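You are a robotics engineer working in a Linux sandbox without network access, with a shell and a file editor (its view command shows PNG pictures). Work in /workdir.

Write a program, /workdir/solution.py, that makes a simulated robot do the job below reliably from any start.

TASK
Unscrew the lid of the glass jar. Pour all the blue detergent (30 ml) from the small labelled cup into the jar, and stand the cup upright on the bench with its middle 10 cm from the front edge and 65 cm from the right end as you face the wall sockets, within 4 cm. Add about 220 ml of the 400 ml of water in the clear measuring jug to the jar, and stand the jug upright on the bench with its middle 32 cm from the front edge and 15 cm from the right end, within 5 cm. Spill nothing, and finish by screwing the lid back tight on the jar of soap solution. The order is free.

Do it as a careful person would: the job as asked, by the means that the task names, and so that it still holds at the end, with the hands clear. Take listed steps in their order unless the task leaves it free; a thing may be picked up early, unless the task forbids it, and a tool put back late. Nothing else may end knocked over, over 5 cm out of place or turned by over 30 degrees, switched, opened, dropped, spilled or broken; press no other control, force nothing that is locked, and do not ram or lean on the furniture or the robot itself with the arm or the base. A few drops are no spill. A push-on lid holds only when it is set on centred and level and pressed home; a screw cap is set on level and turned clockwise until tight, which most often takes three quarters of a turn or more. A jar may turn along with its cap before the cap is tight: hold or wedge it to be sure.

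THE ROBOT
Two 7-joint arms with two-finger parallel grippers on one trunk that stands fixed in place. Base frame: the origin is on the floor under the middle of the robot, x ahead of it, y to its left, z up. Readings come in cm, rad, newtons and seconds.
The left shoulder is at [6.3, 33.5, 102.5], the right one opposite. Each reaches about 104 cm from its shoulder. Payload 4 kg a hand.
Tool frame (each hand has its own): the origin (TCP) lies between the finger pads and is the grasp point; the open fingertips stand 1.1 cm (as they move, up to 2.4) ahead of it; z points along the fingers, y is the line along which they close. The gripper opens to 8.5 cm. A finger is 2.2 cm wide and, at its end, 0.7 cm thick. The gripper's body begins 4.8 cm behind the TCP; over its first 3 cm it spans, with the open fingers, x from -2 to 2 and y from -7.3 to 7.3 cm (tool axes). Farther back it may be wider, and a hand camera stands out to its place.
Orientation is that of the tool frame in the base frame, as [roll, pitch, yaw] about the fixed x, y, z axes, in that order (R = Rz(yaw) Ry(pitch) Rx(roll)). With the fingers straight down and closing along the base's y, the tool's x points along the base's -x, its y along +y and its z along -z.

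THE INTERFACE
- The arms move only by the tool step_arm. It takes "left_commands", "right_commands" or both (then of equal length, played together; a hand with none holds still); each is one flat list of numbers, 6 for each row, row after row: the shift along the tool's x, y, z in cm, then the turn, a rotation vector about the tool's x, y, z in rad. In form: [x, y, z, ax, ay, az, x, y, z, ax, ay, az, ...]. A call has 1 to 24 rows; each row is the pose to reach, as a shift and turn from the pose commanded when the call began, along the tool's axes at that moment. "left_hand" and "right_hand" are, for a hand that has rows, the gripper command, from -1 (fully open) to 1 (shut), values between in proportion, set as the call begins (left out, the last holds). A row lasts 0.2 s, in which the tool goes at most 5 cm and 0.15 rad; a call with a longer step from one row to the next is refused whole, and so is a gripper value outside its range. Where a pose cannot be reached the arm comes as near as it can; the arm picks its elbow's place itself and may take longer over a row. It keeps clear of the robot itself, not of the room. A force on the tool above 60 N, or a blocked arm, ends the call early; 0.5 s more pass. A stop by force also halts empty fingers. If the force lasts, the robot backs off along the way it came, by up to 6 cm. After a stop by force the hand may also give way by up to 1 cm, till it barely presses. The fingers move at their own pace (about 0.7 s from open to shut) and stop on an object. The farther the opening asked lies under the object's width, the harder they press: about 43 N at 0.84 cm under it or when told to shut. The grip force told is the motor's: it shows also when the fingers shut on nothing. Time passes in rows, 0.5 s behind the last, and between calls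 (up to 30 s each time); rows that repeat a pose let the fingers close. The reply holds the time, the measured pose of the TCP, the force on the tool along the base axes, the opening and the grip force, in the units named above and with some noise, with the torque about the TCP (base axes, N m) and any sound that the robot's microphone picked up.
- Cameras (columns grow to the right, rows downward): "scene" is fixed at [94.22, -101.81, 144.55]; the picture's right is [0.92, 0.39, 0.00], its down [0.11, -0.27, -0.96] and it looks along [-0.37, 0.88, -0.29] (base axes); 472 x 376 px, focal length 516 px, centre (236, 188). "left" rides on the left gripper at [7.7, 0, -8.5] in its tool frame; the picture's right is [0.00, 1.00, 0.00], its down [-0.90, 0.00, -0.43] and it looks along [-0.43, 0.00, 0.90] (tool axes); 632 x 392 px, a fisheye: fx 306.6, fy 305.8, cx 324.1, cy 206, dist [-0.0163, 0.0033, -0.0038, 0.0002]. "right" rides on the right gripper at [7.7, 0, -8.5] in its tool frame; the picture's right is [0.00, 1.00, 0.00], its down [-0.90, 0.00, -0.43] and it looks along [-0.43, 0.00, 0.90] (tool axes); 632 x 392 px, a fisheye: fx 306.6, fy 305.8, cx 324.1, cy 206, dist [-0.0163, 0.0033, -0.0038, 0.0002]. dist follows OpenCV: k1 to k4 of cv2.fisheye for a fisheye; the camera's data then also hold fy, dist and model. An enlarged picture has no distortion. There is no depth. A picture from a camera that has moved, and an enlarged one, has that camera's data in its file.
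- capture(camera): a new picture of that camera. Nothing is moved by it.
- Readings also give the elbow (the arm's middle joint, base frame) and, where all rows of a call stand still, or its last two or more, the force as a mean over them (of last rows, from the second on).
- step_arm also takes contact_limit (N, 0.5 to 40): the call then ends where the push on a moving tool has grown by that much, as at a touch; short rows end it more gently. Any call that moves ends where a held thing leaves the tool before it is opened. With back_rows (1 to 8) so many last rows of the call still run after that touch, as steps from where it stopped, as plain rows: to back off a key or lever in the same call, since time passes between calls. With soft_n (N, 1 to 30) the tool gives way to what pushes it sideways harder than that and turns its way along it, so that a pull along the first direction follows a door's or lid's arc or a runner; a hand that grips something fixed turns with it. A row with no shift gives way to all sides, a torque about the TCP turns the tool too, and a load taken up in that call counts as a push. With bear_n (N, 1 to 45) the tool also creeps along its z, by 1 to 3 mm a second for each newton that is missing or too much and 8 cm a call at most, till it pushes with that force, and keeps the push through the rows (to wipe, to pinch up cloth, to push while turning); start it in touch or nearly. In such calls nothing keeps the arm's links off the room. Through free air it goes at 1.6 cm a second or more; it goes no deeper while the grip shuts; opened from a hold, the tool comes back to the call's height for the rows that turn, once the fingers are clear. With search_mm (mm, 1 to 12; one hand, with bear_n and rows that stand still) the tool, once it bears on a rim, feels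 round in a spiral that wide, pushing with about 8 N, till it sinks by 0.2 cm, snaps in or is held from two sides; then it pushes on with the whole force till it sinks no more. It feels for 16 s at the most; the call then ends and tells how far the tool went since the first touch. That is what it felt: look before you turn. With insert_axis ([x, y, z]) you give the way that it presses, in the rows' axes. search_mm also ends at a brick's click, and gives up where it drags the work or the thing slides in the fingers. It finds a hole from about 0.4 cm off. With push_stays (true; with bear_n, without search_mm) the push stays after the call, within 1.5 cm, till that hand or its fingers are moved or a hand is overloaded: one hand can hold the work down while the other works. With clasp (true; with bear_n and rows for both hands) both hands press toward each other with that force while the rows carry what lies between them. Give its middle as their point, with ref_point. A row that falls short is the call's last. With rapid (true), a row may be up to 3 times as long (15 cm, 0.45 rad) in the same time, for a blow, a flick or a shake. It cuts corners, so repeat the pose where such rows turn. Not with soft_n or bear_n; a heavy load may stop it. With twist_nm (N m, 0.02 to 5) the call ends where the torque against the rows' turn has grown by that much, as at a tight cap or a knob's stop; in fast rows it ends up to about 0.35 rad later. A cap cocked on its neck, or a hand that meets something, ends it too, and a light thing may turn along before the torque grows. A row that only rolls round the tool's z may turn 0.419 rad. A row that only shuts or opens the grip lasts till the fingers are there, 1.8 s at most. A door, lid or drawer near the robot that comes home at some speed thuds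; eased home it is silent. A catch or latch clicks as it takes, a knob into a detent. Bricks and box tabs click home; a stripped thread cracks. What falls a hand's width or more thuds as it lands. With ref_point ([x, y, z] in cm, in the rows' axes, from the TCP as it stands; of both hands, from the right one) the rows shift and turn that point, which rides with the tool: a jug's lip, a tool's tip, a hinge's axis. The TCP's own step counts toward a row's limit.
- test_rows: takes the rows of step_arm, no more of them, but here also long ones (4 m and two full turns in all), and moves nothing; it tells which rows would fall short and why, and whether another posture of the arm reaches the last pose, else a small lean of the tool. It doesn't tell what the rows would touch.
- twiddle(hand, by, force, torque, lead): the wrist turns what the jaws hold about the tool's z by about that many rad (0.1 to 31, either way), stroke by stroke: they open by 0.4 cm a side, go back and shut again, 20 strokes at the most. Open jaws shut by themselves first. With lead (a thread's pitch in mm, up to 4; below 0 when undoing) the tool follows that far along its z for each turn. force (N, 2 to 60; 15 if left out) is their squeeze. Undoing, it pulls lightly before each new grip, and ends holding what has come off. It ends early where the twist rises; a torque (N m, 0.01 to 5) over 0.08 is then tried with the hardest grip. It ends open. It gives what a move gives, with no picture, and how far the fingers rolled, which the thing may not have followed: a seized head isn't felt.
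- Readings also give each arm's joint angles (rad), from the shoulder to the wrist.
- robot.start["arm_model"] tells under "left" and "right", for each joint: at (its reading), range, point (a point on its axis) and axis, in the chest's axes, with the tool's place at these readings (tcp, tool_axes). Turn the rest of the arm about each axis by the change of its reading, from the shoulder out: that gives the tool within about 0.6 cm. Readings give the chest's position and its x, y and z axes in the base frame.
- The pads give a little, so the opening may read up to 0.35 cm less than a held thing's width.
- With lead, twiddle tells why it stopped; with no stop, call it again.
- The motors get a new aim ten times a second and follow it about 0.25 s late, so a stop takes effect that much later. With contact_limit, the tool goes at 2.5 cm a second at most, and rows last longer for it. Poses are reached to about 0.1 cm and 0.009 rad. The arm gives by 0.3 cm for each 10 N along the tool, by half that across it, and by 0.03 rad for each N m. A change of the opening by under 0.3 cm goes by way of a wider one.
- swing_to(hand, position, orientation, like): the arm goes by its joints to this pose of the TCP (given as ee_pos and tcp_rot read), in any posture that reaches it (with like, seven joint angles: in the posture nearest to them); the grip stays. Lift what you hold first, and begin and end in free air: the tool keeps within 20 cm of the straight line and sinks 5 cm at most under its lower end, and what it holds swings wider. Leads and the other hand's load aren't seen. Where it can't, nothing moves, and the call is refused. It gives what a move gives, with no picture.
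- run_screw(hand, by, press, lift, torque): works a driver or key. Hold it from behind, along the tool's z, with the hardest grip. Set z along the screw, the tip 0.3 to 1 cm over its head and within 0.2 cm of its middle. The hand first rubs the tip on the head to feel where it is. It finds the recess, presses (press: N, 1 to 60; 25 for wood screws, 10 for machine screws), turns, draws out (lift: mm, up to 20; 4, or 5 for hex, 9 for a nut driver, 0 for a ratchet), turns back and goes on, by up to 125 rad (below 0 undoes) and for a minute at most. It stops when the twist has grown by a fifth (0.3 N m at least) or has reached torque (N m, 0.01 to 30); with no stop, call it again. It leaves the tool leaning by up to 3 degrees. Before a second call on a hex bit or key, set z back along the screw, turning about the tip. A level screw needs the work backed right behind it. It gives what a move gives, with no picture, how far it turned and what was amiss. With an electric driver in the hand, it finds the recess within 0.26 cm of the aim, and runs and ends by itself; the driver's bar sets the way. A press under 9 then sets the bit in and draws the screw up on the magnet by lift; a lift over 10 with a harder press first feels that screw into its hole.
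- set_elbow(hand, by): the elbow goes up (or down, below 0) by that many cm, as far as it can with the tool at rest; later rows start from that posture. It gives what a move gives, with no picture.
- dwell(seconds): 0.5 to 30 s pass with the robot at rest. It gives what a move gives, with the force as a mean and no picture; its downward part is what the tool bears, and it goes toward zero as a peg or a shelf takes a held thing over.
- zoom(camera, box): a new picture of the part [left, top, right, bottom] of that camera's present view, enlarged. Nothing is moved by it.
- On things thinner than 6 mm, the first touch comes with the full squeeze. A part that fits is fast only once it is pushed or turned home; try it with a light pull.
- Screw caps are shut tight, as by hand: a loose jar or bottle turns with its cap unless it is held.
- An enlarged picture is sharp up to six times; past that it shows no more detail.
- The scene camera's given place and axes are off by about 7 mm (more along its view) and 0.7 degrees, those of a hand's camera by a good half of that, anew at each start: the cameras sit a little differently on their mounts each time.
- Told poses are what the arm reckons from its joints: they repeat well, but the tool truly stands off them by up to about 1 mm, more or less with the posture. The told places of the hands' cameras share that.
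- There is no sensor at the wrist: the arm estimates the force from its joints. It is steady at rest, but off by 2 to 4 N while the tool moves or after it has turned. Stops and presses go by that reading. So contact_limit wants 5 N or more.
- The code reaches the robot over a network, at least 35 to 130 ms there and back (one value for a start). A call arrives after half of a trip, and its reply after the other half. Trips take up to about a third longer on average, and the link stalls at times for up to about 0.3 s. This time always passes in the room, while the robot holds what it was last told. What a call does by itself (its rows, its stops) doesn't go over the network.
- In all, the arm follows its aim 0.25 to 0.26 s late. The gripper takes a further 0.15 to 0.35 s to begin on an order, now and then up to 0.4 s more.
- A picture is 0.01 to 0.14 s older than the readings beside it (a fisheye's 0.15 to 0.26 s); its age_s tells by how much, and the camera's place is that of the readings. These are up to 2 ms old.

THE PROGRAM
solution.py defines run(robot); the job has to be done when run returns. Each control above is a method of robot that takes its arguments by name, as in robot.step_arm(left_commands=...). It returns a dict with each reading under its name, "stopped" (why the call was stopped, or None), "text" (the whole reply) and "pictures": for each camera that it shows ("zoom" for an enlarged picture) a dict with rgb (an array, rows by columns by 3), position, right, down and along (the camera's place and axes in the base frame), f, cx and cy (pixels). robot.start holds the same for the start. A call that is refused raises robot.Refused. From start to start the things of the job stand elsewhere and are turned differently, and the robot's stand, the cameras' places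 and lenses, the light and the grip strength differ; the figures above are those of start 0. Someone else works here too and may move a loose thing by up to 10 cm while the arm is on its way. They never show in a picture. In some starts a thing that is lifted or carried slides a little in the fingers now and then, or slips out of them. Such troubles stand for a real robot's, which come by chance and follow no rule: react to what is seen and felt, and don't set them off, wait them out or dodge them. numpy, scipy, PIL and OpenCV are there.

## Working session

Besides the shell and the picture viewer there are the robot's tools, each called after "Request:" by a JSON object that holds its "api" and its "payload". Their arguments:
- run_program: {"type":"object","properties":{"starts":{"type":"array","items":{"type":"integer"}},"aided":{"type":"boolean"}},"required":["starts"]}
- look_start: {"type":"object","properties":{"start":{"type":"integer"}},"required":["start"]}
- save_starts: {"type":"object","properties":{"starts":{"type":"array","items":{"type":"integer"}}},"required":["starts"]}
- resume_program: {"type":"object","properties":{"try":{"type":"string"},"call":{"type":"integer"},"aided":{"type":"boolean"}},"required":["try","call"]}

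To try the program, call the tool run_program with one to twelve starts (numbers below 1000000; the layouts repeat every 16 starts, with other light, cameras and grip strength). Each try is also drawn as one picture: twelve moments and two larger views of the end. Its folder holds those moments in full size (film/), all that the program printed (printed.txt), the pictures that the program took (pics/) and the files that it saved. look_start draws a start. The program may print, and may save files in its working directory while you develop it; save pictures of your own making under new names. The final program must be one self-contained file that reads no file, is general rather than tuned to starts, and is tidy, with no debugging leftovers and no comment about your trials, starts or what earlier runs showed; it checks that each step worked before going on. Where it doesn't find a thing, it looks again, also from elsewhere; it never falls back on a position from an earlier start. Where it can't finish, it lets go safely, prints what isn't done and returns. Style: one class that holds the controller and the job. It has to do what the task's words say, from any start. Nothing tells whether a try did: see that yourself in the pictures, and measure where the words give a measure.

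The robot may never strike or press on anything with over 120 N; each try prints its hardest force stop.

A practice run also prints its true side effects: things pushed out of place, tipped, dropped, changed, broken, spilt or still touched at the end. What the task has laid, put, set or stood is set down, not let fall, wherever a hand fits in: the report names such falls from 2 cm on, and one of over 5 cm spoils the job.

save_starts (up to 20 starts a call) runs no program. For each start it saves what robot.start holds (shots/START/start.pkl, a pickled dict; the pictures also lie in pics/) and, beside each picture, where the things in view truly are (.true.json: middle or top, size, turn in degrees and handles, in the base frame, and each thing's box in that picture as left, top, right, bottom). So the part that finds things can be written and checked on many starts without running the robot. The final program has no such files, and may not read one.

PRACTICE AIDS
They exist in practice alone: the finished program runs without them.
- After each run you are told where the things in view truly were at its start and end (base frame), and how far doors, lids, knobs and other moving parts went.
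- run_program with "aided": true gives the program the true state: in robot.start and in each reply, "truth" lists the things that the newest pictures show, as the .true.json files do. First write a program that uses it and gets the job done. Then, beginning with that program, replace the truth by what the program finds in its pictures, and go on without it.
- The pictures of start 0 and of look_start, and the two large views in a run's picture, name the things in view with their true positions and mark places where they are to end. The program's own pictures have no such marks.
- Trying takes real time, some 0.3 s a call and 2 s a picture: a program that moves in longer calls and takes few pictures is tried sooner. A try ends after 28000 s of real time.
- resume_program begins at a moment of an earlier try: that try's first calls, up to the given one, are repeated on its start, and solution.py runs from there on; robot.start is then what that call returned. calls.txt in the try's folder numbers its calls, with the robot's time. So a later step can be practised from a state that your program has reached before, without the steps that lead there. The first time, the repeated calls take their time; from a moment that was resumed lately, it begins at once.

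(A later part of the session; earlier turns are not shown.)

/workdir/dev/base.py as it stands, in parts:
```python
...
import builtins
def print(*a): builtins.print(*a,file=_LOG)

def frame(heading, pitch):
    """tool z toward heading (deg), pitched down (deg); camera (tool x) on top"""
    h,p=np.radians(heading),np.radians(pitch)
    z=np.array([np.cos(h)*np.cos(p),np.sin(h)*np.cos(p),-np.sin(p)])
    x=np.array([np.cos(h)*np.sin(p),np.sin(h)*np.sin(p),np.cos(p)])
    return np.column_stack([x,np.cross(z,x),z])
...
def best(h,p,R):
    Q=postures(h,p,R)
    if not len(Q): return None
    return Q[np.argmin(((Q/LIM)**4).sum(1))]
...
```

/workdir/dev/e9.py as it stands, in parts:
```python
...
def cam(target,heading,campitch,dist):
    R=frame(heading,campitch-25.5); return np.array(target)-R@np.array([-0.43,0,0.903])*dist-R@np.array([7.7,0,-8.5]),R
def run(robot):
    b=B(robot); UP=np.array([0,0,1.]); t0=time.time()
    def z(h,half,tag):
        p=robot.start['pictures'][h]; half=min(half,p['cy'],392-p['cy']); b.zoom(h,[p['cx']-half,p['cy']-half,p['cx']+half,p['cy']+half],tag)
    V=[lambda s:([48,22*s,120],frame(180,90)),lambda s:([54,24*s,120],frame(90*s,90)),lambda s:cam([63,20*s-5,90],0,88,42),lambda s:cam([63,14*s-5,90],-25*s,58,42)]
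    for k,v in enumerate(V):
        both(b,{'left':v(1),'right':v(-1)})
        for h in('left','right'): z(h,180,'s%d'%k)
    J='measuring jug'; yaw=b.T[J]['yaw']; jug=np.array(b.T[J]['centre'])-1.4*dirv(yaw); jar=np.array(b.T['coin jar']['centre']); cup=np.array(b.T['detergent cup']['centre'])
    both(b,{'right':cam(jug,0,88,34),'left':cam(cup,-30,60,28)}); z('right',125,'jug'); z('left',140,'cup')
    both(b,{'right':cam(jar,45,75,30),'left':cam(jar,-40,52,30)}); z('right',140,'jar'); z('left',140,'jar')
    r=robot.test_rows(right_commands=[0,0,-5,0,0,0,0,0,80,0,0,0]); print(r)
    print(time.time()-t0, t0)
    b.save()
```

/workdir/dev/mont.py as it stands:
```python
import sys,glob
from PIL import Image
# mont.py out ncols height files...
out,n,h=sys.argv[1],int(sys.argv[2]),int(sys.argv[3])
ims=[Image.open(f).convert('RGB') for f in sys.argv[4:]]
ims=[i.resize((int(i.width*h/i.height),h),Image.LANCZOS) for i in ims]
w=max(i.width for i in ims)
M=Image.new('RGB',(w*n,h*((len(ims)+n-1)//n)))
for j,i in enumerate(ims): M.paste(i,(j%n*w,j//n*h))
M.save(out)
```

```bash
cd /workdir; cat dev/e5.py; cat dev/e8.py
```

```text
def run(robot):
    b=B(robot); UP=np.array([0,0,1.])
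    def tr(h,tag,*n):
        b.show(h,tag); print('    ',b.last[h+'_joint angles'],[(b.T[k]['centre'],b.T[k]['yaw'],b.T[k]['tilt']) for k in n])
    print(best('left',*b.pose('left')),best('right',*b.pose('right')))
    jar=np.array(b.T['coin jar']['centre']); jar[2]=90
    cup=np.array(b.T['detergent cup']['centre']); cup[2]=90
    J='measuring jug'; yaw=b.T[J]['yaw']; jug=np.array(b.T[J]['centre'])-1.4*dirv(yaw); jug[2]=90
    ready(b)
    g=jug+8.8*dirv(yaw)+13.2*UP; R=frame(yaw+180,90)
    b.move('right',g+8*UP,R,grip=-0.3); b.move('right',g,R,v=1); b.grip('right',0); tr('right','pinch',J)
    b.turn('right',jug,UP,-125-yaw); b.grip('right',6); tr('right','turned',J); yaw=-125
    b.move('right',b.pose('right')[0]+10*UP); b.grip('right',8.5)
    R=frame(-10,10); g=jar+[0,0,4.8]
    go(b,'left',g-6*dirv(-10)+[0,0,12],R); b.move('left',g-6*dirv(-10),R)
    b.move('left',g,R,v=1); b.grip('left',0); tr('left','hold','coin jar')
    l=jar+[0,0,9.9]
    b.move('right',l+[0,0,10],frame(-50,90)); b.move('right',l+[0,0,2.5],frame(-50,90)); b.move('right',l,frame(-50,90),v=1)
    b.grip('right',0); b.turn('right',l,UP,80,shift=[0,0,0.2]); b.move('right',l+4*UP); tr('right','off','lid')
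    b.grip('left',8.5); b.move('left',g-7*dirv(-10),R,v=2); b.move('left',g-7*dirv(-10)+14*UP,R)
    park=np.array([67,-10,91.5+1.0])
    b.move('right',park+12*UP,frame(50,90)); b.move('right',park+1*UP,frame(50,90)); b.move('right',park,frame(50,90),v=0.3); tr('right','park','lid')
    b.grip('right',8.5); b.move('right',park+20*UP); tr('right','parked','lid')
    R=frame(yaw+180,5); g=jug+9.0*dirv(yaw)+8.5*UP
    go(b,'right',g+6*dirv(yaw)+10*UP,R)
    # cup
    hd=-40; R=frame(hd,10); g=cup+4.3*UP
    hd=-55; R=frame(hd,10)
    b.move('left',g-5*dirv(hd)+12*UP,R); b.move('left',g-5*dirv(hd),R); tr('left','precup'); b.move('left',g,R,v=1)
    b.grip('left',0); tr('left','cup','detergent cup')
    b.move('left',g+10*UP,R,v=2); b.cap('scene'); tr('left','lift','detergent cup')
    hd=-10; R=frame(hd,10); d=dirv(hd-90)
    lip=jar-1.0*d+12.5*UP
    b.move('left',lip-2.3*d-2.7*UP+5*UP,R); tr('left','over','detergent cup')
    b.turn('left',lip+5*UP,dirv(hd),50,shift=-3*UP); tr('left','50','detergent cup')
    lip=lip+2*UP
    for k in range(7):
        sh=-1.0*UP if k<4 else 0*UP
        b.turn('left',lip,dirv(hd),10,w=0.03,shift=sh); lip=lip+sh; tr('left','tilt','detergent cup')
        if k in (1,3,6): b.zoom('left',[174,56,474,356])
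    b.note(robot.dwell(seconds=8)); b.zoom('left',[174,56,474,356])
    u,v=proj(robot.start['pictures']['scene'],jar+9*UP)[0]; b.zoom('scene',[u-70,v-70,u+70,v+70])
    b.turn('left',lip,dirv(hd),-120,shift=8*UP); b.zoom('left',[174,56,474,356])
    hd=-55; R=frame(hd,10); g=np.array([55,27,94.3])
    b.move('left',g+10*UP,R); b.move('left',g,R,v=1);  b.cap('scene'); tr('left','set','detergent cup')
    b.grip('left',8.5); b.move('left',g+12*UP,R)
    b.move('left',jar-14*dirv(-5)+14*UP,frame(-5,15)); tr('left','watch')
    b.save()
def run(robot):
    b=B(robot); UP=np.array([0,0,1.]); J='measuring jug'; t0=time.time()
    def tr(tag):
        l=b.last; p,R=b.pose('right')
        print(tag,l['clock'],int(time.time()-t0),p,round(float(np.degrees(np.arcsin(R[2,0]))),1),b.T[J]['tilt'],(R.T@(np.array(b.T[J]['centre'])-p)).round(2),l['right_contact_force'][2],l['right_grip_width'],np.round(l['right_joint angles'],2))
    sc=b.cap('scene'); robot.start['pictures']['left']=b.cap('left')
    jar=np.array([58.6,-1.1,90]); yaw=b.T[J]['yaw']; jug=np.array(b.T[J]['centre'])-1.4*dirv(yaw); jug[2]=90
    robot.start['pictures']['right']=b.cap('right')
    def shot(tag): b.zoom('left',[174,56,474,356],tag); tr(tag)
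    def hook(yaw): return np.column_stack([dirv(yaw),-UP,dirv(yaw+90)])
    R=hook(yaw); g=jug+7.35*dirv(yaw)+13.2*UP-0.3*R[:,2]
    b.move('right',g-5*R[:,2],R); tr('pre'); b.zoom('right',[174,92,474,392],'pre')
    b.move('right',g,R,v=1.5); tr('in'); b.zoom('right',[174,92,474,392],'in')
    print(b.grip('right',1.7)['stopped']); tr('half')
    g=g-0.35*dirv(yaw); b.move('right',g,R); tr('shift'); print(b.grip('right',0)['stopped']); tr('grip'); b.zoom('right',[174,92,474,392],'grip')
    if b.last['right_grip_width']>1.5: return
    b.move('right',g+5*UP,R,v=1); tr('lift')
    R=hook(-65); s=dirv(115); ax=-R[:,2]
    l1=jar-3.8*s+19*UP
    b.move('right',l1-14*s-1.2*UP-0.3*R[:,2],R,v=2,w=0.08); shot('near')
    l2=jar-0.8*s+11*UP
    b.turn('right',l1,ax,35,shift=(l2-l1)*35/46,w=0.06); shot('35')
    b.turn('right',l1+(l2-l1)*35/46,ax,11,shift=(l2-l1)*11/46,w=0.03); shot('46')
    b.turn('right',l2,ax,8,w=0.007); shot('54')
    b.turn('right',l2,ax,5,w=0.006,shift=-0.5*UP); l2=l2-0.5*UP; shot('59')
    for k in range(2): b.note(robot.dwell(seconds=1)); shot('59')
    b.turn('right',l2,ax,3,w=0.006); shot('62')
    for k in range(3): b.note(robot.dwell(seconds=1)); shot('62')
    b.turn('right',l2,ax,-16,w=0.05,shift=0.5*UP); shot('46'); l2=l2+0.5*UP
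    b.turn('right',l2,ax,-46,w=0.06,shift=l1-l2); shot('back')
    b.note(robot.dwell(seconds=2)); shot('back')
    R=hook(-75); g=np.array([77,-23,90])+7*dirv(-75)+13.3*UP-0.3*R[:,2]
    b.move('right',g+4*UP,R,v=2); b.move('right',g,R,v=0.6); tr('set'); b.grip('right',3.2); g=g+0.3*dirv(-75); b.move('right',g,R); b.move('right',g-7*R[:,2],R,v=1.5); tr('out')
    look(b,'left',jar+[0,0,5],-35,30,22,8,'jar')
    look(b,'left',jar+[0,0,5],-55,60,24,9,'jar')
    look(b,'left',jar+[0,0,5],0,80,26,11,'jar')
    b.move('right',g-7*R[:,2]+12*UP,R)
    look(b,'right',np.array([77,-23,95]),20,30,30,10,'jug')
    look(b,'right',np.array([77,-23,95]),-20,55,32,12,'jug')
    look(b,'right',np.array([77,-23,95]),40,70,32,12,'jug')
    b.save()
```

View /workdir/start0/pics/000_scene.png

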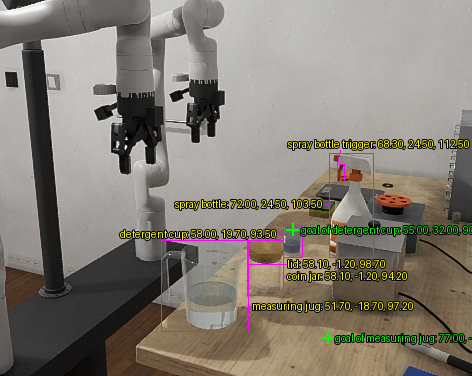

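```bash
cd /workdir; cat dev/summ.py; python3 dev/summ.py 2>&1 | head -40; ls shots/0 shots/0/pics; cat shots/0/pics/*left*.true.json | head -c 2500; ls runs/015_start0 runs/015_start0/pics
```

```text
import json,pickle,glob,sys
import numpy as np
from PIL import Image
for s in range(20):
    T={}
    for c in ['scene','left','right']:
        for t in json.load(open(f'shots/{s}/pics/000_{c}.true.json'))['things']: T[t['name']]=t
    st=pickle.load(open(f'shots/{s}/start.pkl','rb'))
    print(s, st['left_ee_pos'],st['right_ee_pos'],st['chest position'],st['pictures']['scene']['position'],st['pictures']['scene']['f'])
    for n,t in T.items():
        if 'trigger' in n: continue
        print('   ',n,t['centre'],t.get('size'),t.get('yaw'),t.get('foot_top_z'),t.get('handles'))
for c in ['scene','left','right']:
    ims=[pickle.load(open(f'shots/{s}/start.pkl','rb'))['pictures'][c]['rgb'] for s in range(20)]
    print([i.shape for i in ims])
    h=max(i.shape[0] for i in ims);w=max(i.shape[1] for i in ims)
    n=4 if c=='scene' else 3
    for k,(a,b) in enumerate([(0,9),(9,18)] if n==3 else [(0,16)]):
        M=np.zeros((h*n,w*n,3),np.uint8)
        for j,i in enumerate(ims[a:b]): M[j//n*h:j//n*h+i.shape[0],j%n*w:j%n*w+i.shape[1]]=i
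        Image.fromarray(M).save(f'dev/all_{c}{k}.png')
0 [32.66, 18.74, 119.46] [34.53, -14.82, 119.46] [-0.0, -0.0, 102.47] [  94.22 -101.81  144.55] 516.5
    coin jar [58.1, -1.2, 94.2] [8.0, 8.0, 8.4] -48.0 [90.0, 98.4] None
    detergent cup [58.0, 19.7, 93.5] [4.8, 4.7, 7.0] -85.0 [90.0, 97.0] None
    measuring jug [51.7, -18.7, 97.2] [17.3, 12.0, 14.5] -166.0 [90.0, 104.5] [[43.9, -20.6, 98.0]]
    lid [58.1, -1.2, 98.7] [8.0, 8.0, 2.5] -48.0 [97.4, 100.0] None
    spray bottle [72.0, 24.5, 103.5] [11.1, 5.8, 27.0] 0.0 [90.0, 117.0] None
1 [36.29, 9.8, 119.52] [37.24, -27.09, 119.48] [-0.01, -0.0, 102.49] [ 75.85 -89.64 134.84] 516.5
    coin jar [61.2, -15.4, 94.2] [8.0, 8.0, 8.4] 0.0 [90.0, 98.4] None
    detergent cup [61.9, 8.1, 93.5] [4.8, 4.7, 7.0] -169.0 [90.0, 97.0] None
    measuring jug [62.5, -35.5, 97.2] [17.3, 12.0, 14.5] 170.0 [90.0, 104.5] [[54.5, -34.1, 98.0]]
    lid [61.2, -15.4, 98.7] [8.0, 8.0, 2.5] 0.0 [97.4, 100.0] None
2 [36.14, 10.38, 119.48] [34.97, -13.93, 119.5] [0.02, -0.0, 102.48] [ 92.59  65.11 140.45] 440.3
    coin jar [66.8, -5.6, 94.2] [8.0, 8.0, 8.4] -146.0 [90.0, 98.4] None
    detergent cup [66.3, 12.9, 93.5] [4.8, 4.7, 7.0] 176.0 [90.0, 97.0] None
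    measuring jug [64.3, -24.6, 97.2] [17.3, 12.0, 14.5] -27.0 [90.0, 104.5] [[71.5, -28.2, 98.0]]
    lid [66.8, -5.6, 98.7] [8.0, 8.0, 2.5] -146.0 [97.4, 100.0] None
3 [35.09, 13.6, 119.49] [31.52, -20.48, 124.36] [0.0, -0.01, 102.48] [ 91.26 -74.38 140.58] 459.5
    coin jar [62.1, -7.0, 94.2] [8.0, 8.0, 8.4] -90.0 [90.0, 98.4] None
    detergent cup [61.8, 13.1, 93.5] [4.8, 4.7, 7.0] 47.0 [90.0, 97.0] None
    measuring jug [58.4, -26.1, 97.2] [17.3, 12.0, 14.5] -75.0 [90.0, 104.5] [[60.4, -33.9, 98.0]]
    lid [62.1, -7.0, 98.7] [8.0, 8.0, 2.5] -90.0 [97.4, 100.0] None
4 [35.79, 11.67, 119.5] [36.82, -27.56, 119.49] [0.0, 0.01, 102.49] [ 80.22 -91.97 131.12] 516.5
    coin jar [64.1, -13.1, 94.2] [8.0, 8.0, 8.4] 64.0 [90.0, 98.4] None
    detergent cup [64.4, 10.1, 93.5] [4.8, 4.7, 7.0] 63.0 [90.0, 97.0] None
    measuring jug [62.7, -36.2, 97.2] [17.3, 12.0, 14.5] -27.0 [90.0, 104.5] [[69.9, -39.8, 98.0]]
    lid [64.1, -13.1, 98.7] [8.0, 8.0, 2.5] 64.0 [97.4, 100.0] None
5 [33.62, 16.94, 119.48] [34.13, -15.86, 119.5] [-0.01, 0.01, 102.47] [ 88.1   75.31 131.04] 442.8
    coin jar [65.2, -2.1, 94.2] [8.0, 8.0, 8.4] 11.0 [90.0, 98.4] None
    detergent cup [66.4, 23.7, 93.5] [4.8, 4.7, 7.0] -80.0 [90.0, 97.0] None
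    measuring jug [67.1, -18.4, 97.2] [17.3, 12.0, 14.5] -98.0 [90.0, 104.5] [[66.0, -26.3, 98.0]]
    lid [65.2, -2.1, 98.7] [8.0, 8.0, 2.5] 11.0 [97.4, 100.0] None
6 [32.33, 19.29, 119.47] [34.56, -14.91, 119.52] [0.01, -0.0, 102.47] [ -7.15 -90.02 129.72] 516.5
    coin jar [62.1, 3.0, 94.2] [8.0, 8.0, 8.4] -90.0 [90.0, 98.4] None
    detergent cup [59.1, 19.5, 93.5] [4.8, 4.7, 7.0] 54.0 [90.0, 97.0] None
    measuring jug [65.7, -14.0, 97.2] [17.3, 12.0, 14.5] -113.0 [90.0, 104.5] [[62.6, -21.3, 98.0]]
    lid [62.1, 3.0, 98.7] [8.0, 8.0, 2.5] -90.0 [97.4, 100.0] None
7 [33.92, 16.2, 119.47] [33.28, -17.52, 119.52] [0.01, -0.0, 102.47] [ 42.72  74.11 144.72] 468.2
    coin jar [69.4, -3.2, 94.2] [8.0, 8.0, 8.4] 100.0 [90.0, 98.4] None
    detergent cup [66.2, 18.9, 93.5] [4.8, 4.7, 7.0] -137.0 [90.0, 97.0] None
    measuring jug [64.8, -18.1, 97.2] [17.3, 12.0, 14.5] -88.0 [90.0, 104.5] [[65.1, -26.1, 98.0]]
shots/0:
pics
start.pkl

shots/0/pics:
000_left.json
000_left.png
000_left.true.json
000_right.json
000_right.png
000_right.true.json
000_scene.json
000_scene.png
000_scene.true.json
{"time_s": 0.0, "things": [{"name": "coin jar", "centre": [58.1, -1.2, 94.2], "size": [8.0, 8.0, 8.4], "yaw": -48.0, "tilt": 0, "foot_top_z": [90.0, 98.4], "box": [207, 272, 228, 328]}, {"name": "detergent cup", "centre": [58.0, 19.7, 93.5], "size": [4.8, 4.7, 7.0], "yaw": -85.0, "tilt": 0, "foot_top_z": [90.0, 97.0], "box": [311, 281, 344, 332]}, {"name": "measuring jug", "centre": [51.7, -18.7, 97.2], "size": [17.3, 12.0, 14.5], "yaw": -166.0, "tilt": 0, "foot_top_z": [90.0, 104.5], "handles": [[43.9, -20.6, 98.0]], "box": [42, 215, 151, 351]}, {"name": "lid", "centre": [58.1, -1.2, 98.7], "size": [8.0, 8.0, 2.5], "yaw": -48.0, "tilt": 0, "foot_top_z": [97.4, 100.0], "box": [198, 317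, 214, 345]}, {"name": "spray bottle trigger", "centre": [68.3, 24.5, 112.5], "handles": [[67.7, 24.5, 112.0]], "moves": "turns", "axis": [0.0, -1.0, 0.0], "pivot": [68.8, 24.5, 114.8], "now": -0.0, "shut_open": [0.0, 20.0]}, {"name": "spray bottle", "centre": [72.0, 24.5, 103.5], "size": [11.1, 5.8, 27.0], "yaw": 0.0, "tilt": 0, "foot_top_z": [90.0, 117.0], "box": [334, 327, 375, 417]}]}runs/015_start0:
calls.txt
film
film.png
log.txt
pics
printed.txt
shots.pkl
solution.py

runs/015_start0/pics:
000_left.json
000_left.png
000_right.json
000_right.png
000_scene.json
000_scene.png
002_zoom.json
002_zoom.png
003_zoom.json
003_zoom.png
005_zoom.json
005_zoom.png
006_zoom.json
006_zoom.png
009_zoom.json
009_zoom.png
010_zoom.json
010_zoom.png
012_zoom.json
012_zoom.png
013_zoom.json
013_zoom.png
015_zoom.json
015_zoom.png
016_zoom.json
016_zoom.png
018_zoom.json
018_zoom.png
019_zoom.json
019_zoom.png
```

```bash
cd /workdir; sed -i 's/frame(90\*s,90)/frame(-90*s,90)/; /test_rows/d' dev/e9.py; cat dev/base.py dev/e9.py > solution.py; cd dev; python3 - <<'E'
exec(open('base.py').read().replace('def print(*a): builtins.print(*a,file=_LOG)',''))
exec(open('e9.py').read())
V=[lambda s:([34,18*s,120],frame(180,90)),lambda s:([48,22*s,120],frame(180,90)),lambda s:([54,24*s,120],frame(-90*s,90)),lambda s:cam([63,20*s-5,90],0,88,42),lambda s:cam([63,14*s-5,90],-25*s,58,42)]
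for h,s in(('left',1),('right',-1)):
    for v in V:
        p,R=v(s); print(h,np.round(p,1),best(h,np.array(p,float),R).round(2))
E
```

```text
left [ 34  18 120] [-0.77  0.28 -1.71  1.34  0.29  1.83  2.26]
left [ 48  22 120] [-0.26  0.42 -0.97  0.98  0.36  1.89  2.59]
left [ 54  24 120] [ 0.08  0.48 -0.27  0.74  0.13  1.93  1.3 ]
left [ 58.6  15.  120.9] [ 0.73  0.29  0.43  1.13  0.04  1.29 -0.35]
left [ 45.6  17.1 114.5] [ 0.32 -0.31  0.    2.25 -0.48  0.22  0.53]
right [ 34 -18 120] [-0.77  0.28 -1.71  1.34  0.29  1.83  2.26]
right [ 48 -22 120] [-0.26  0.42 -0.97  0.98  0.36  1.89  2.59]
right [ 54 -24 120] [ 0.08  0.48 -0.27  0.74  0.13  1.93  1.3 ]
right [ 58.6 -25.  120.9] [ 0.21  0.19  0.    1.24  0.1   1.25 -0.22]
right [ 45.6 -27.1 114.5] [ 0.73 -0.44  0.62  2.25 -0.28  0.32  0.63]
```

Request:
{"api": "run_program", "payload": {"starts": [96,97,98,99,100,101,102,103], "aided": true}}

```text
start 96: the program ran to its end; ended at 16 s after 18 calls; force stops 0; side effects: none; picture: runs/016_start96/film.png
truly, at the start (base frame, cm): coin jar middle [58.1, -1.2, 94.2], turned -48.0 degrees; detergent cup middle [58.0, 19.7, 93.5], turned -85.0 degrees; measuring jug middle [51.7, -18.7, 97.2], turned -166.0 degrees; lid middle [58.1, -1.2, 98.7], turned -48.0 degrees; spray bottle trigger middle [68.3, 24.5, 112.5], turned to -0.0 degrees (shut 0.0, open 20.0)
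truly, at the end (base frame, cm): coin jar middle [58.1, -1.2, 94.2], turned -48.0 degrees; detergent cup middle [58.0, 19.7, 93.5], turned -85.0 degrees; measuring jug middle [51.7, -18.7, 97.2], turned -166.0 degrees; lid middle [58.1, -1.2, 98.7], turned -48.0 degrees; spray bottle trigger middle [68.3, 24.5, 112.5], turned to -0.0 degrees (shut 0.0, open 20.0); bath start key middle [73.2, 2.5, 94.6], slid to -0.0 (shut 0.0, open 0.3); spray bottle middle [72.0, 24.5, 103.5], turned 0.0 degrees; bath lid middle [80.0, 8.0, 105.0], turned -90.0 degrees; right side bench drawer middle [64.4, 9.1, 77.8], slid to 0.0 (shut 0.0, open 41.5); ultrasonic bath middle [80.0, 8.0, 96.8], turned -90.0 degrees; test stand speed knob middle [71.2, 36.5, 93.9], turned to 0.0 degrees (shut 0.0, open 270.0); test stand run key middle [71.7, 43.1, 94.3], slid to -0.0 (shut 0.0, open 0.3)
truly, parts that move: spray bottle trigger turns from 0 (shut) to 20 (open) degrees: -0 at the start, -0 to -0 on the way, -0 at the end; test stand speed knob turns from 0 (shut) to 270 (open) degrees: 0 at the start, 0 to 0 on the way, 0 at the end; bath start key slides from 0 (shut) to 3 (open) mm: -0 at the start, -0 to -0 on the way, -0 at the end; test stand run key slides from 0 (shut) to 3 (open) mm: -0 at the start, -0 to -0 on the way, -0 at the end; test flywheel turns from 0 (shut) to 360 (open) degrees: -0 at the start, -0 to -0 on the way, -0 at the end; right side bench drawer slides from 0 (shut) to 415 (open) mm: 0 at the start, 0 to 0 on the way, 0 at the end

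start 97: the program ran to its end; ended at 15 s after 18 calls; force stops 0; side effects: none; picture: runs/016_start97/film.png
truly, at the start (base frame, cm): coin jar middle [61.2, -15.4, 94.2], turned 0.0 degrees; detergent cup middle [61.9, 8.1, 93.5], turned -169.0 degrees; measuring jug middle [62.5, -35.5, 97.2], turned 170.0 degrees; lid middle [61.2, -15.4, 98.7], turned 0.0 degrees; spray bottle trigger middle [73.3, 14.5, 112.5], turned to -0.0 degrees (shut 0.0, open 20.0)
truly, at the end (base frame, cm): coin jar middle [61.2, -15.4, 94.2], turned 0.0 degrees; detergent cup middle [61.9, 8.1, 93.5], turned -169.0 degrees; measuring jug middle [62.5, -35.5, 97.2], turned 170.0 degrees; lid middle [61.2, -15.4, 98.7], turned 0.0 degrees; bath start key middle [78.2, -7.5, 94.6], slid to -0.0 (shut 0.0, open 0.3); spray bottle trigger middle [73.3, 14.5, 112.5], turned to -0.0 degrees (shut 0.0, open 20.0); spray bottle middle [77.0, 14.5, 103.5], turned 0.0 degrees; bath lid middle [85.0, -2.0, 105.0], turned -90.0 degrees; right side bench drawer middle [69.4, -0.9, 77.8], slid to 0.0 (shut 0.0, open 41.5); ultrasonic bath middle [85.0, -2.0, 96.8], turned -90.0 degrees; test stand speed knob middle [76.2, 26.5, 93.9], turned to 0.0 degrees (shut 0.0, open 270.0)
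truly, parts that move: spray bottle trigger turns from 0 (shut) to 20 (open) degrees: -0 at the start, -0 to -0 on the way, -0 at the end; test stand speed knob turns from 0 (shut) to 270 (open) degrees: 0 at the start, 0 to 0 on the way, 0 at the end; bath start key slides from 0 (shut) to 3 (open) mm: -0 at the start, -0 to -0 on the way, -0 at the end; test flywheel turns from 0 (shut) to 360 (open) degrees: -0 at the start, -0 to -0 on the way, -0 at the end; test stand run key slides from 0 (shut) to 3 (open) mm: -0 at the start, -0 to -0 on the way, -0 at the end; right side bench drawer slides from 0 (shut) to 415 (open) mm: 0 at the start, 0 to 0 on the way, 0 at the end

start 98: the program ran to its end; ended at 15 s after 18 calls; force stops 0; side effects: none; picture: runs/016_start98/film.png
truly, at the start (base frame, cm): coin jar middle [66.8, -5.6, 94.2], turned -146.0 degrees; detergent cup middle [66.3, 12.9, 93.5], turned 176.0 degrees; measuring jug middle [64.3, -24.6, 97.2], turned -27.0 degrees; lid middle [66.8, -5.6, 98.7], turned -146.0 degrees; spray bottle trigger middle [78.3, 14.5, 112.5], turned to -0.0 degrees (shut 0.0, open 20.0)
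truly, at the end (base frame, cm): coin jar middle [66.8, -5.6, 94.2], turned -146.0 degrees; detergent cup middle [66.3, 12.9, 93.5], turned 176.0 degrees; measuring jug middle [64.3, -24.6, 97.2], turned -27.0 degrees; lid middle [66.8, -5.6, 98.7], turned -146.0 degrees; spray bottle trigger middle [78.3, 14.5, 112.5], turned to -0.0 degrees (shut 0.0, open 20.0); bath start key middle [83.2, -7.5, 94.6], slid to -0.0 (shut 0.0, open 0.3); spray bottle middle [82.0, 14.5, 103.5], turned 0.0 degrees; bath lid middle [90.0, -2.0, 105.0], turned -90.0 degrees; ultrasonic bath middle [90.0, -2.0, 96.8], turned -90.0 degrees; right side bench drawer middle [74.4, -0.9, 77.8], slid to 0.0 (shut 0.0, open 41.5); test stand speed knob middle [81.2, 26.5, 93.9], turned to 0.0 degrees (shut 0.0, open 270.0); test stand run key middle [81.7, 33.1, 94.3], slid to -0.0 (shut 0.0, open 0.3)
truly, parts that move: spray bottle trigger turns from 0 (shut) to 20 (open) degrees: -0 at the start, -0 to -0 on the way, -0 at the end; test stand speed knob turns from 0 (shut) to 270 (open) degrees: 0 at the start, 0 to 0 on the way, 0 at the end; test stand run key slides from 0 (shut) to 3 (open) mm: -0 at the start, -0 to -0 on the way, -0 at the end; bath start key slides from 0 (shut) to 3 (open) mm: -0 at the start, -0 to -0 on the way, -0 at the end; test flywheel turns from 0 (shut) to 360 (open) degrees: -0 at the start, -0 to -0 on the way, -0 at the end; right side bench drawer slides from 0 (shut) to 415 (open) mm: 0 at the start, 0 to 0 on the way, 0 at the end

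start 99: the program ran to its end; ended at 15 s after 18 calls; force stops 0; side effects: none; picture: runs/016_start99/film.png
truly, at the start (base frame, cm): coin jar middle [62.1, -7.0, 94.2], turned -90.0 degrees; detergent cup middle [61.8, 13.1, 93.5], turned 47.0 degrees; measuring jug middle [58.4, -26.1, 97.2], turned -75.0 degrees; lid middle [62.1, -7.0, 98.7], turned -90.0 degrees; spray bottle trigger middle [73.3, 14.5, 112.5], turned to -0.0 degrees (shut 0.0, open 20.0)
truly, at the end (base frame, cm): coin jar middle [62.1, -7.0, 94.2], turned -90.0 degrees; detergent cup middle [61.8, 13.1, 93.5], turned 47.0 degrees; measuring jug middle [58.4, -26.1, 97.2], turned -75.0 degrees; lid middle [62.1, -7.0, 98.7], turned -90.0 degrees; spray bottle trigger middle [73.3, 14.5, 112.5], turned to -0.0 degrees (shut 0.0, open 20.0); bath start key middle [78.2, -7.5, 94.6], slid to -0.0 (shut 0.0, open 0.3); spray bottle middle [77.0, 14.5, 103.5], turned 0.0 degrees; bath lid middle [85.0, -2.0, 105.0], turned -90.0 degrees; right side bench drawer middle [69.4, -0.9, 77.8], slid to 0.0 (shut 0.0, open 41.5); ultrasonic bath middle [85.0, -2.0, 96.8], turned -90.0 degrees; test stand speed knob middle [76.2, 26.5, 93.9], turned to 0.0 degrees (shut 0.0, open 270.0); test stand run key middle [76.7, 33.1, 94.3], slid to -0.0 (shut 0.0, open 0.3)
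truly, parts that move: spray bottle trigger turns from 0 (shut) to 20 (open) degrees: -0 at the start, -0 to -0 on the way, -0 at the end; test stand speed knob turns from 0 (shut) to 270 (open) degrees: 0 at the start, 0 to 0 on the way, 0 at the end; test stand run key slides from 0 (shut) to 3 (open) mm: -0 at the start, -0 to -0 on the way, -0 at the end; bath start key slides from 0 (shut) to 3 (open) mm: -0 at the start, -0 to -0 on the way, -0 at the end; test flywheel turns from 0 (shut) to 360 (open) degrees: -0 at the start, -0 to -0 on the way, -0 at the end; right side bench drawer slides from 0 (shut) to 415 (open) mm: 0 at the start, 0 to 0 on the way, 0 at the end; kitchen scale tare button slides from 0 (shut) to 2 (open) mm: -0 at the start, -0 to -0 on the way, -0 at the end

start 100: the program ran to its end; ended at 16 s after 18 calls; force stops 0; side effects: none; picture: runs/016_start100/film.png
truly, at the start (base frame, cm): coin jar middle [64.1, -13.1, 94.2], turned 64.0 degrees; detergent cup middle [64.4, 10.1, 93.5], turned 63.0 degrees; measuring jug middle [62.7, -36.2, 97.2], turned -27.0 degrees; spray bottle trigger middle [73.3, 14.5, 112.5], turned to -0.0 degrees (shut 0.0, open 20.0); lid middle [64.1, -13.1, 98.7], turned 64.0 degrees
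truly, at the end (base frame, cm): coin jar middle [64.1, -13.1, 94.2], turned 64.0 degrees; detergent cup middle [64.4, 10.1, 93.5], turned 63.0 degrees; measuring jug middle [62.7, -36.2, 97.2], turned -27.0 degrees; lid middle [64.1, -13.1, 98.7], turned 64.0 degrees; spray bottle trigger middle [73.3, 14.5, 112.5], turned to -0.0 degrees (shut 0.0, open 20.0); bath start key middle [78.2, -7.5, 94.6], slid to -0.0 (shut 0.0, open 0.3); spray bottle middle [77.0, 14.5, 103.5], turned 0.0 degrees; bath lid middle [85.0, -2.0, 105.0], turned -90.0 degrees; right side bench drawer middle [69.4, -0.9, 77.8], slid to 0.0 (shut 0.0, open 41.5); ultrasonic bath middle [85.0, -2.0, 96.8], turned -90.0 degrees; test stand speed knob middle [76.2, 26.5, 93.9], turned to 0.0 degrees (shut 0.0, open 270.0)
truly, parts that move: spray bottle trigger turns from 0 (shut) to 20 (open) degrees: -0 at the start, -0 to -0 on the way, -0 at the end; test stand speed knob turns from 0 (shut) to 270 (open) degrees: 0 at the start, 0 to 0 on the way, 0 at the end; bath start key slides from 0 (shut) to 3 (open) mm: -0 at the start, -0 to -0 on the way, -0 at the end; test flywheel turns from 0 (shut) to 360 (open) degrees: -0 at the start, -0 to -0 on the way, -0 at the end; test stand run key slides from 0 (shut) to 3 (open) mm: -0 at the start, -0 to -0 on the way, -0 at the end; right side bench drawer slides from 0 (shut) to 415 (open) mm: 0 at the start, 0 to 0 on the way, 0 at the end

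start 101: the program ran to its end; ended at 15 s after 18 calls; force stops 0; side effects: none; picture: runs/016_start101/film.png
truly, at the start (base frame, cm): coin jar middle [65.2, -2.1, 94.2], turned 11.0 degrees; detergent cup middle [66.4, 23.7, 93.5], turned -80.0 degrees; measuring jug middle [67.1, -18.4, 97.2], turned -98.0 degrees; lid middle [65.2, -2.1, 98.7], turned 11.0 degrees
truly, at the end (base frame, cm): coin jar middle [65.2, -2.1, 94.2], turned 11.0 degrees; detergent cup middle [66.4, 23.7, 93.5], turned -80.0 degrees; measuring jug middle [67.1, -18.4, 97.2], turned -98.0 degrees; lid middle [65.2, -2.1, 98.7], turned 11.0 degrees; spray bottle trigger middle [78.3, 24.5, 112.5], turned to -0.0 degrees (shut 0.0, open 20.0); bath start key middle [83.2, 2.5, 94.6], slid to -0.0 (shut 0.0, open 0.3); spray bottle middle [82.0, 24.5, 103.5], turned 0.0 degrees; bath lid middle [90.0, 8.0, 105.0], turned -90.0 degrees; right side bench drawer middle [74.4, 9.1, 77.8], slid to 0.0 (shut 0.0, open 41.5); ultrasonic bath middle [90.0, 8.0, 96.8], turned -90.0 degrees; test stand speed knob middle [81.2, 36.5, 93.9], turned to 0.0 degrees (shut 0.0, open 270.0)
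truly, parts that move: spray bottle trigger turns from 0 (shut) to 20 (open) degrees: -0 at the start, -0 to -0 on the way, -0 at the end; test stand speed knob turns from 0 (shut) to 270 (open) degrees: 0 at the start, 0 to 0 on the way, 0 at the end; bath start key slides from 0 (shut) to 3 (open) mm: -0 at the start, -0 to -0 on the way, -0 at the end; test stand run key slides from 0 (shut) to 3 (open) mm: -0 at the start, -0 to -0 on the way, -0 at the end; test flywheel turns from 0 (shut) to 360 (open) degrees: -0 at the start, -0 to -0 on the way, -0 at the end; right side bench drawer slides from 0 (shut) to 415 (open) mm: 0 at the start, 0 to 0 on the way, 0 at the end; kitchen scale tare button slides from 0 (shut) to 2 (open) mm: -0 at the start, -0 to -0 on the way, -0 at the end

start 102: the program ran to its end; ended at 15 s after 18 calls; force stops 0; side effects: none; picture: runs/016_start102/film.png
truly, at the start (base frame, cm): coin jar middle [62.1, 3.0, 94.2], turned -90.0 degrees; detergent cup middle [59.1, 19.5, 93.5], turned 54.0 degrees; measuring jug middle [65.7, -14.0, 97.2], turned -113.0 degrees; lid middle [62.1, 3.0, 98.7], turned -90.0 degrees; spray bottle trigger middle [73.3, 24.5, 112.5], turned to -0.0 degrees (shut 0.0, open 20.0)
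truly, at the end (base frame, cm): coin jar middle [62.1, 3.0, 94.2], turned -90.0 degrees; detergent cup middle [59.1, 19.5, 93.5], turned 54.0 degrees; measuring jug middle [65.7, -14.0, 97.2], turned -113.0 degrees; lid middle [62.1, 3.0, 98.7], turned -90.0 degrees; spray bottle trigger middle [73.3, 24.5, 112.5], turned to -0.0 degrees (shut 0.0, open 20.0); bath start key middle [78.2, 2.5, 94.6], slid to -0.0 (shut 0.0, open 0.3); spray bottle middle [77.0, 24.5, 103.5], turned 0.0 degrees; bath lid middle [85.0, 8.0, 105.0], turned -90.0 degrees; right side bench drawer middle [69.4, 9.1, 77.8], slid to 0.0 (shut 0.0, open 41.5); ultrasonic bath middle [85.0, 8.0, 96.8], turned -90.0 degrees; test stand speed knob middle [76.2, 36.5, 93.9], turned to 0.0 degrees (shut 0.0, open 270.0); test stand run key middle [76.7, 43.1, 94.3], slid to -0.0 (shut 0.0, open 0.3)
truly, parts that move: spray bottle trigger turns from 0 (shut) to 20 (open) degrees: -0 at the start, -0 to -0 on the way, -0 at the end; test stand speed knob turns from 0 (shut) to 270 (open) degrees: 0 at the start, 0 to 0 on the way, 0 at the end; bath start key slides from 0 (shut) to 3 (open) mm: -0 at the start, -0 to -0 on the way, -0 at the end; test flywheel turns from 0 (shut) to 360 (open) degrees: -0 at the start, -0 to -0 on the way, -0 at the end; test stand run key slides from 0 (shut) to 3 (open) mm: -0 at the start, -0 to -0 on the way, -0 at the end; right side bench drawer slides from 0 (shut) to 415 (open) mm: 0 at the start, 0 to 0 on the way, 0 at the end

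start 103: the program ran to its end; ended at 15 s after 18 calls; force stops 0; side effects: none; picture: runs/016_start103/film.png
truly, at the start (base frame, cm): coin jar middle [69.4, -3.2, 94.2], turned 100.0 degrees; detergent cup middle [66.2, 18.9, 93.5], turned -137.0 degrees; measuring jug middle [64.8, -18.1, 97.2], turned -88.0 degrees; lid middle [69.4, -3.2, 98.7], turned 100.0 degrees; spray bottle trigger middle [78.3, 19.5, 112.5], turned to -0.0 degrees (shut 0.0, open 20.0)
truly, at the end (base frame, cm): coin jar middle [69.4, -3.2, 94.2], turned 100.0 degrees; detergent cup middle [66.2, 18.9, 93.5], turned -137.0 degrees; measuring jug middle [64.8, -18.1, 97.2], turned -88.0 degrees; lid middle [69.4, -3.2, 98.7], turned 100.0 degrees; spray bottle trigger middle [78.3, 19.5, 112.5], turned to -0.0 degrees (shut 0.0, open 20.0); bath start key middle [83.2, -2.5, 94.6], slid to -0.0 (shut 0.0, open 0.3); spray bottle middle [82.0, 19.5, 103.5], turned 0.0 degrees; bath lid middle [90.0, 3.0, 105.0], turned -90.0 degrees; ultrasonic bath middle [90.0, 3.0, 96.8], turned -90.0 degrees; right side bench drawer middle [74.4, 4.1, 77.8], slid to 0.0 (shut 0.0, open 41.5); test stand speed knob middle [81.2, 31.5, 93.9], turned to 0.0 degrees (shut 0.0, open 270.0); test stand run key middle [81.7, 38.1, 94.3], slid to -0.0 (shut 0.0, open 0.3)
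truly, parts that move: spray bottle trigger turns from 0 (shut) to 20 (open) degrees: -0 at the start, -0 to -0 on the way, -0 at the end; test stand speed knob turns from 0 (shut) to 270 (open) degrees: 0 at the start, 0 to 0 on the way, 0 at the end; test stand run key slides from 0 (shut) to 3 (open) mm: -0 at the start, -0 to -0 on the way, -0 at the end; test flywheel turns from 0 (shut) to 360 (open) degrees: -0 at the start, -0 to -0 on the way, -0 at the end; bath start key slides from 0 (shut) to 3 (open) mm: -0 at the start, -0 to -0 on the way, -0 at the end; right side bench drawer slides from 0 (shut) to 415 (open) mm: 0 at the start, 0 to 0 on the way, 0 at the end; kitchen scale tare button slides from 0 (shut) to 2 (open) mm: -0 at the start, -0 to -0 on the way, -0 at the end
```

```bash
cd /workdir; cat runs/016_start96/log.txt; python3 dev/mont.py dev/m.png 4 380 runs/016_start96/pics/*_zoom.png
```

```text
None [(array([ 0., -0., -0.]), [0.25, 0.319, -0.005, 0.977, 0.002, 1.845, 2.889]), (array([-0.,  0., -0.]), [0.304, 0.316, 0.084, 0.981, -0.028, 1.847, 2.911])]
None [(array([-0., -0., -0.]), [0.312, 0.483, 0.302, 0.731, -0.147, 1.944, 1.473]), (array([ 0., -0.,  0.]), [0.347, 0.485, 0.389, 0.735, -0.194, 1.946, 1.499])]
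None [(array([-0. , -0.1,  0.1]), [0.822, 0.286, 0.585, 1.141, -0.03, 1.293, -0.295]), (array([-0.,  0.,  0.]), [0.709, 0.202, 0.674, 1.258, -0.099, 1.239, -0.063])]
None [(array([-0. ,  0.1, -0. ]), [0.874, -0.356, 0.386, 2.264, 0.616, 0.237, -0.529]), (array([-0.,  0.,  0.]), [0.901, -0.522, 0.693, 2.264, 0.15, 0.316, 0.215])]
None [(array([ 0.1, -0. ,  0. ]), [0.583, 0.021, 0.122, 1.452, 0.215, 1.243, -0.487]), (array([0.1, 0. , 0. ]), [1.374, -0.513, 1.176, 2.374, 0.698, 0.084, -0.157])]
None [(array([-0., -0., -0.]), [0.349, 0.099, -0.005, 1.766, -0.445, 0.668, 0.7]), (array([-0. , -0.1, -0. ]), [1.773, -0.099, 1.389, 2.436, 0.609, -0.408, -0.339])]
46.230194330215454 1797992828.664504
```

View /workdir/dev/m.png

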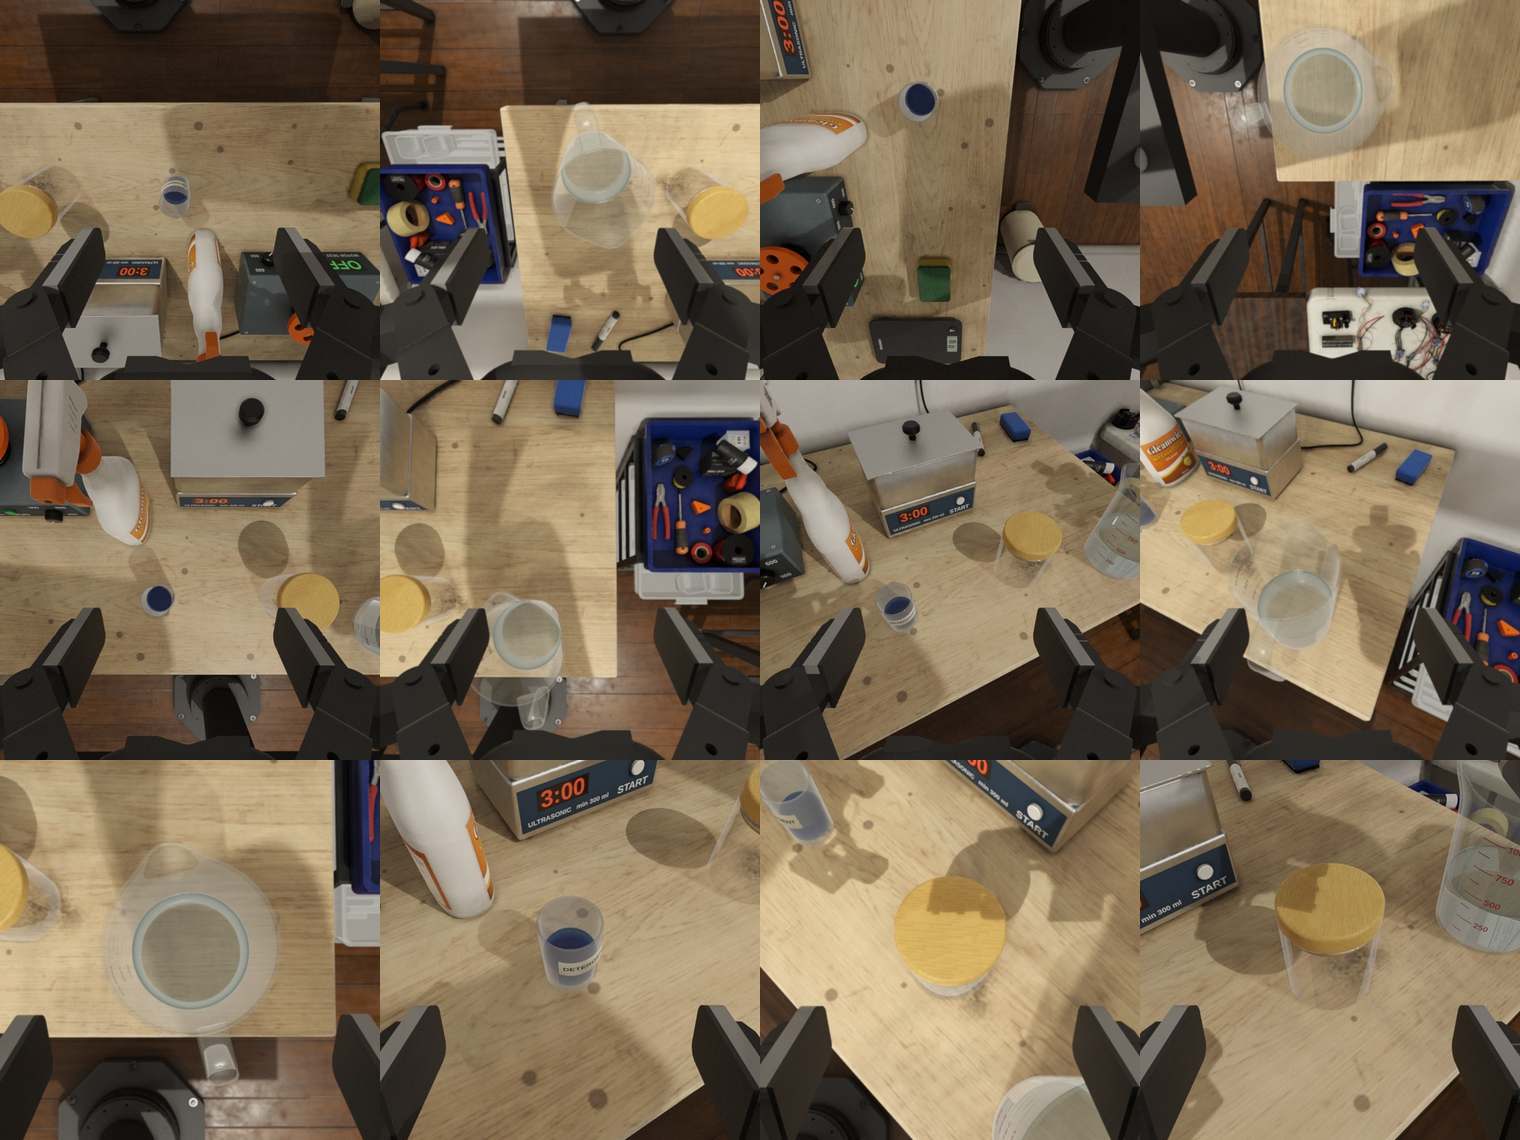

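```bash
cd /workdir/dev; python3 summ.py | grep -E "jug|jar|cup" | awk '{printf "%s ", $0; if (NR%3==0) print ""}' | sed 's/\[8.0, 8.0, 8.4\]//; s/\[4.8, 4.7, 7.0\]//; s/\[17.3, 12.0, 14.5\]//; s/\[90.0, [0-9.]*\]//g; s/None//g; s/\[\[.*\]\]//; s/  */ /g' | head -16; cat > v1.py <<'E'
import pickle,numpy as np,cv2
ims=[]
for s in (97,99,101,103):
    S=pickle.load(open(f'../runs/016_start{s}/shots.pkl','rb')); row=[]
    for t,c,r in S:
        if (t,c) in (('jug','right'),('cup','left'),('jar','left'),('s3','right')):
            g=np.log(r['pictures']['zoom']['rgb'].astype(np.float32)+20); C=cv2.GaussianBlur(g[...,2]-g[...,0],(0,0),1.2)
            row.append(cv2.resize(np.clip((C-np.median(C))*300+110,0,255).astype(np.uint8),(340,340),interpolation=cv2.INTER_AREA))
    ims.append(np.hstack(row))
cv2.imwrite('m.png',np.vstack(ims))
E
python3 v1.py
```

```text
Traceback (most recent call last):
  File "/workdir/dev/summ.py", line 7, in <module>
    for t in json.load(open(f'shots/{s}/pics/000_{c}.true.json'))['things']: T[t['name']]=t
                       ~~~~^^^^^^^^^^^^^^^^^^^^^^^^^^^^^^^^^^^^^
FileNotFoundError: [Errno 2] No such file or directory: 'shots/0/pics/000_scene.true.json'
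```

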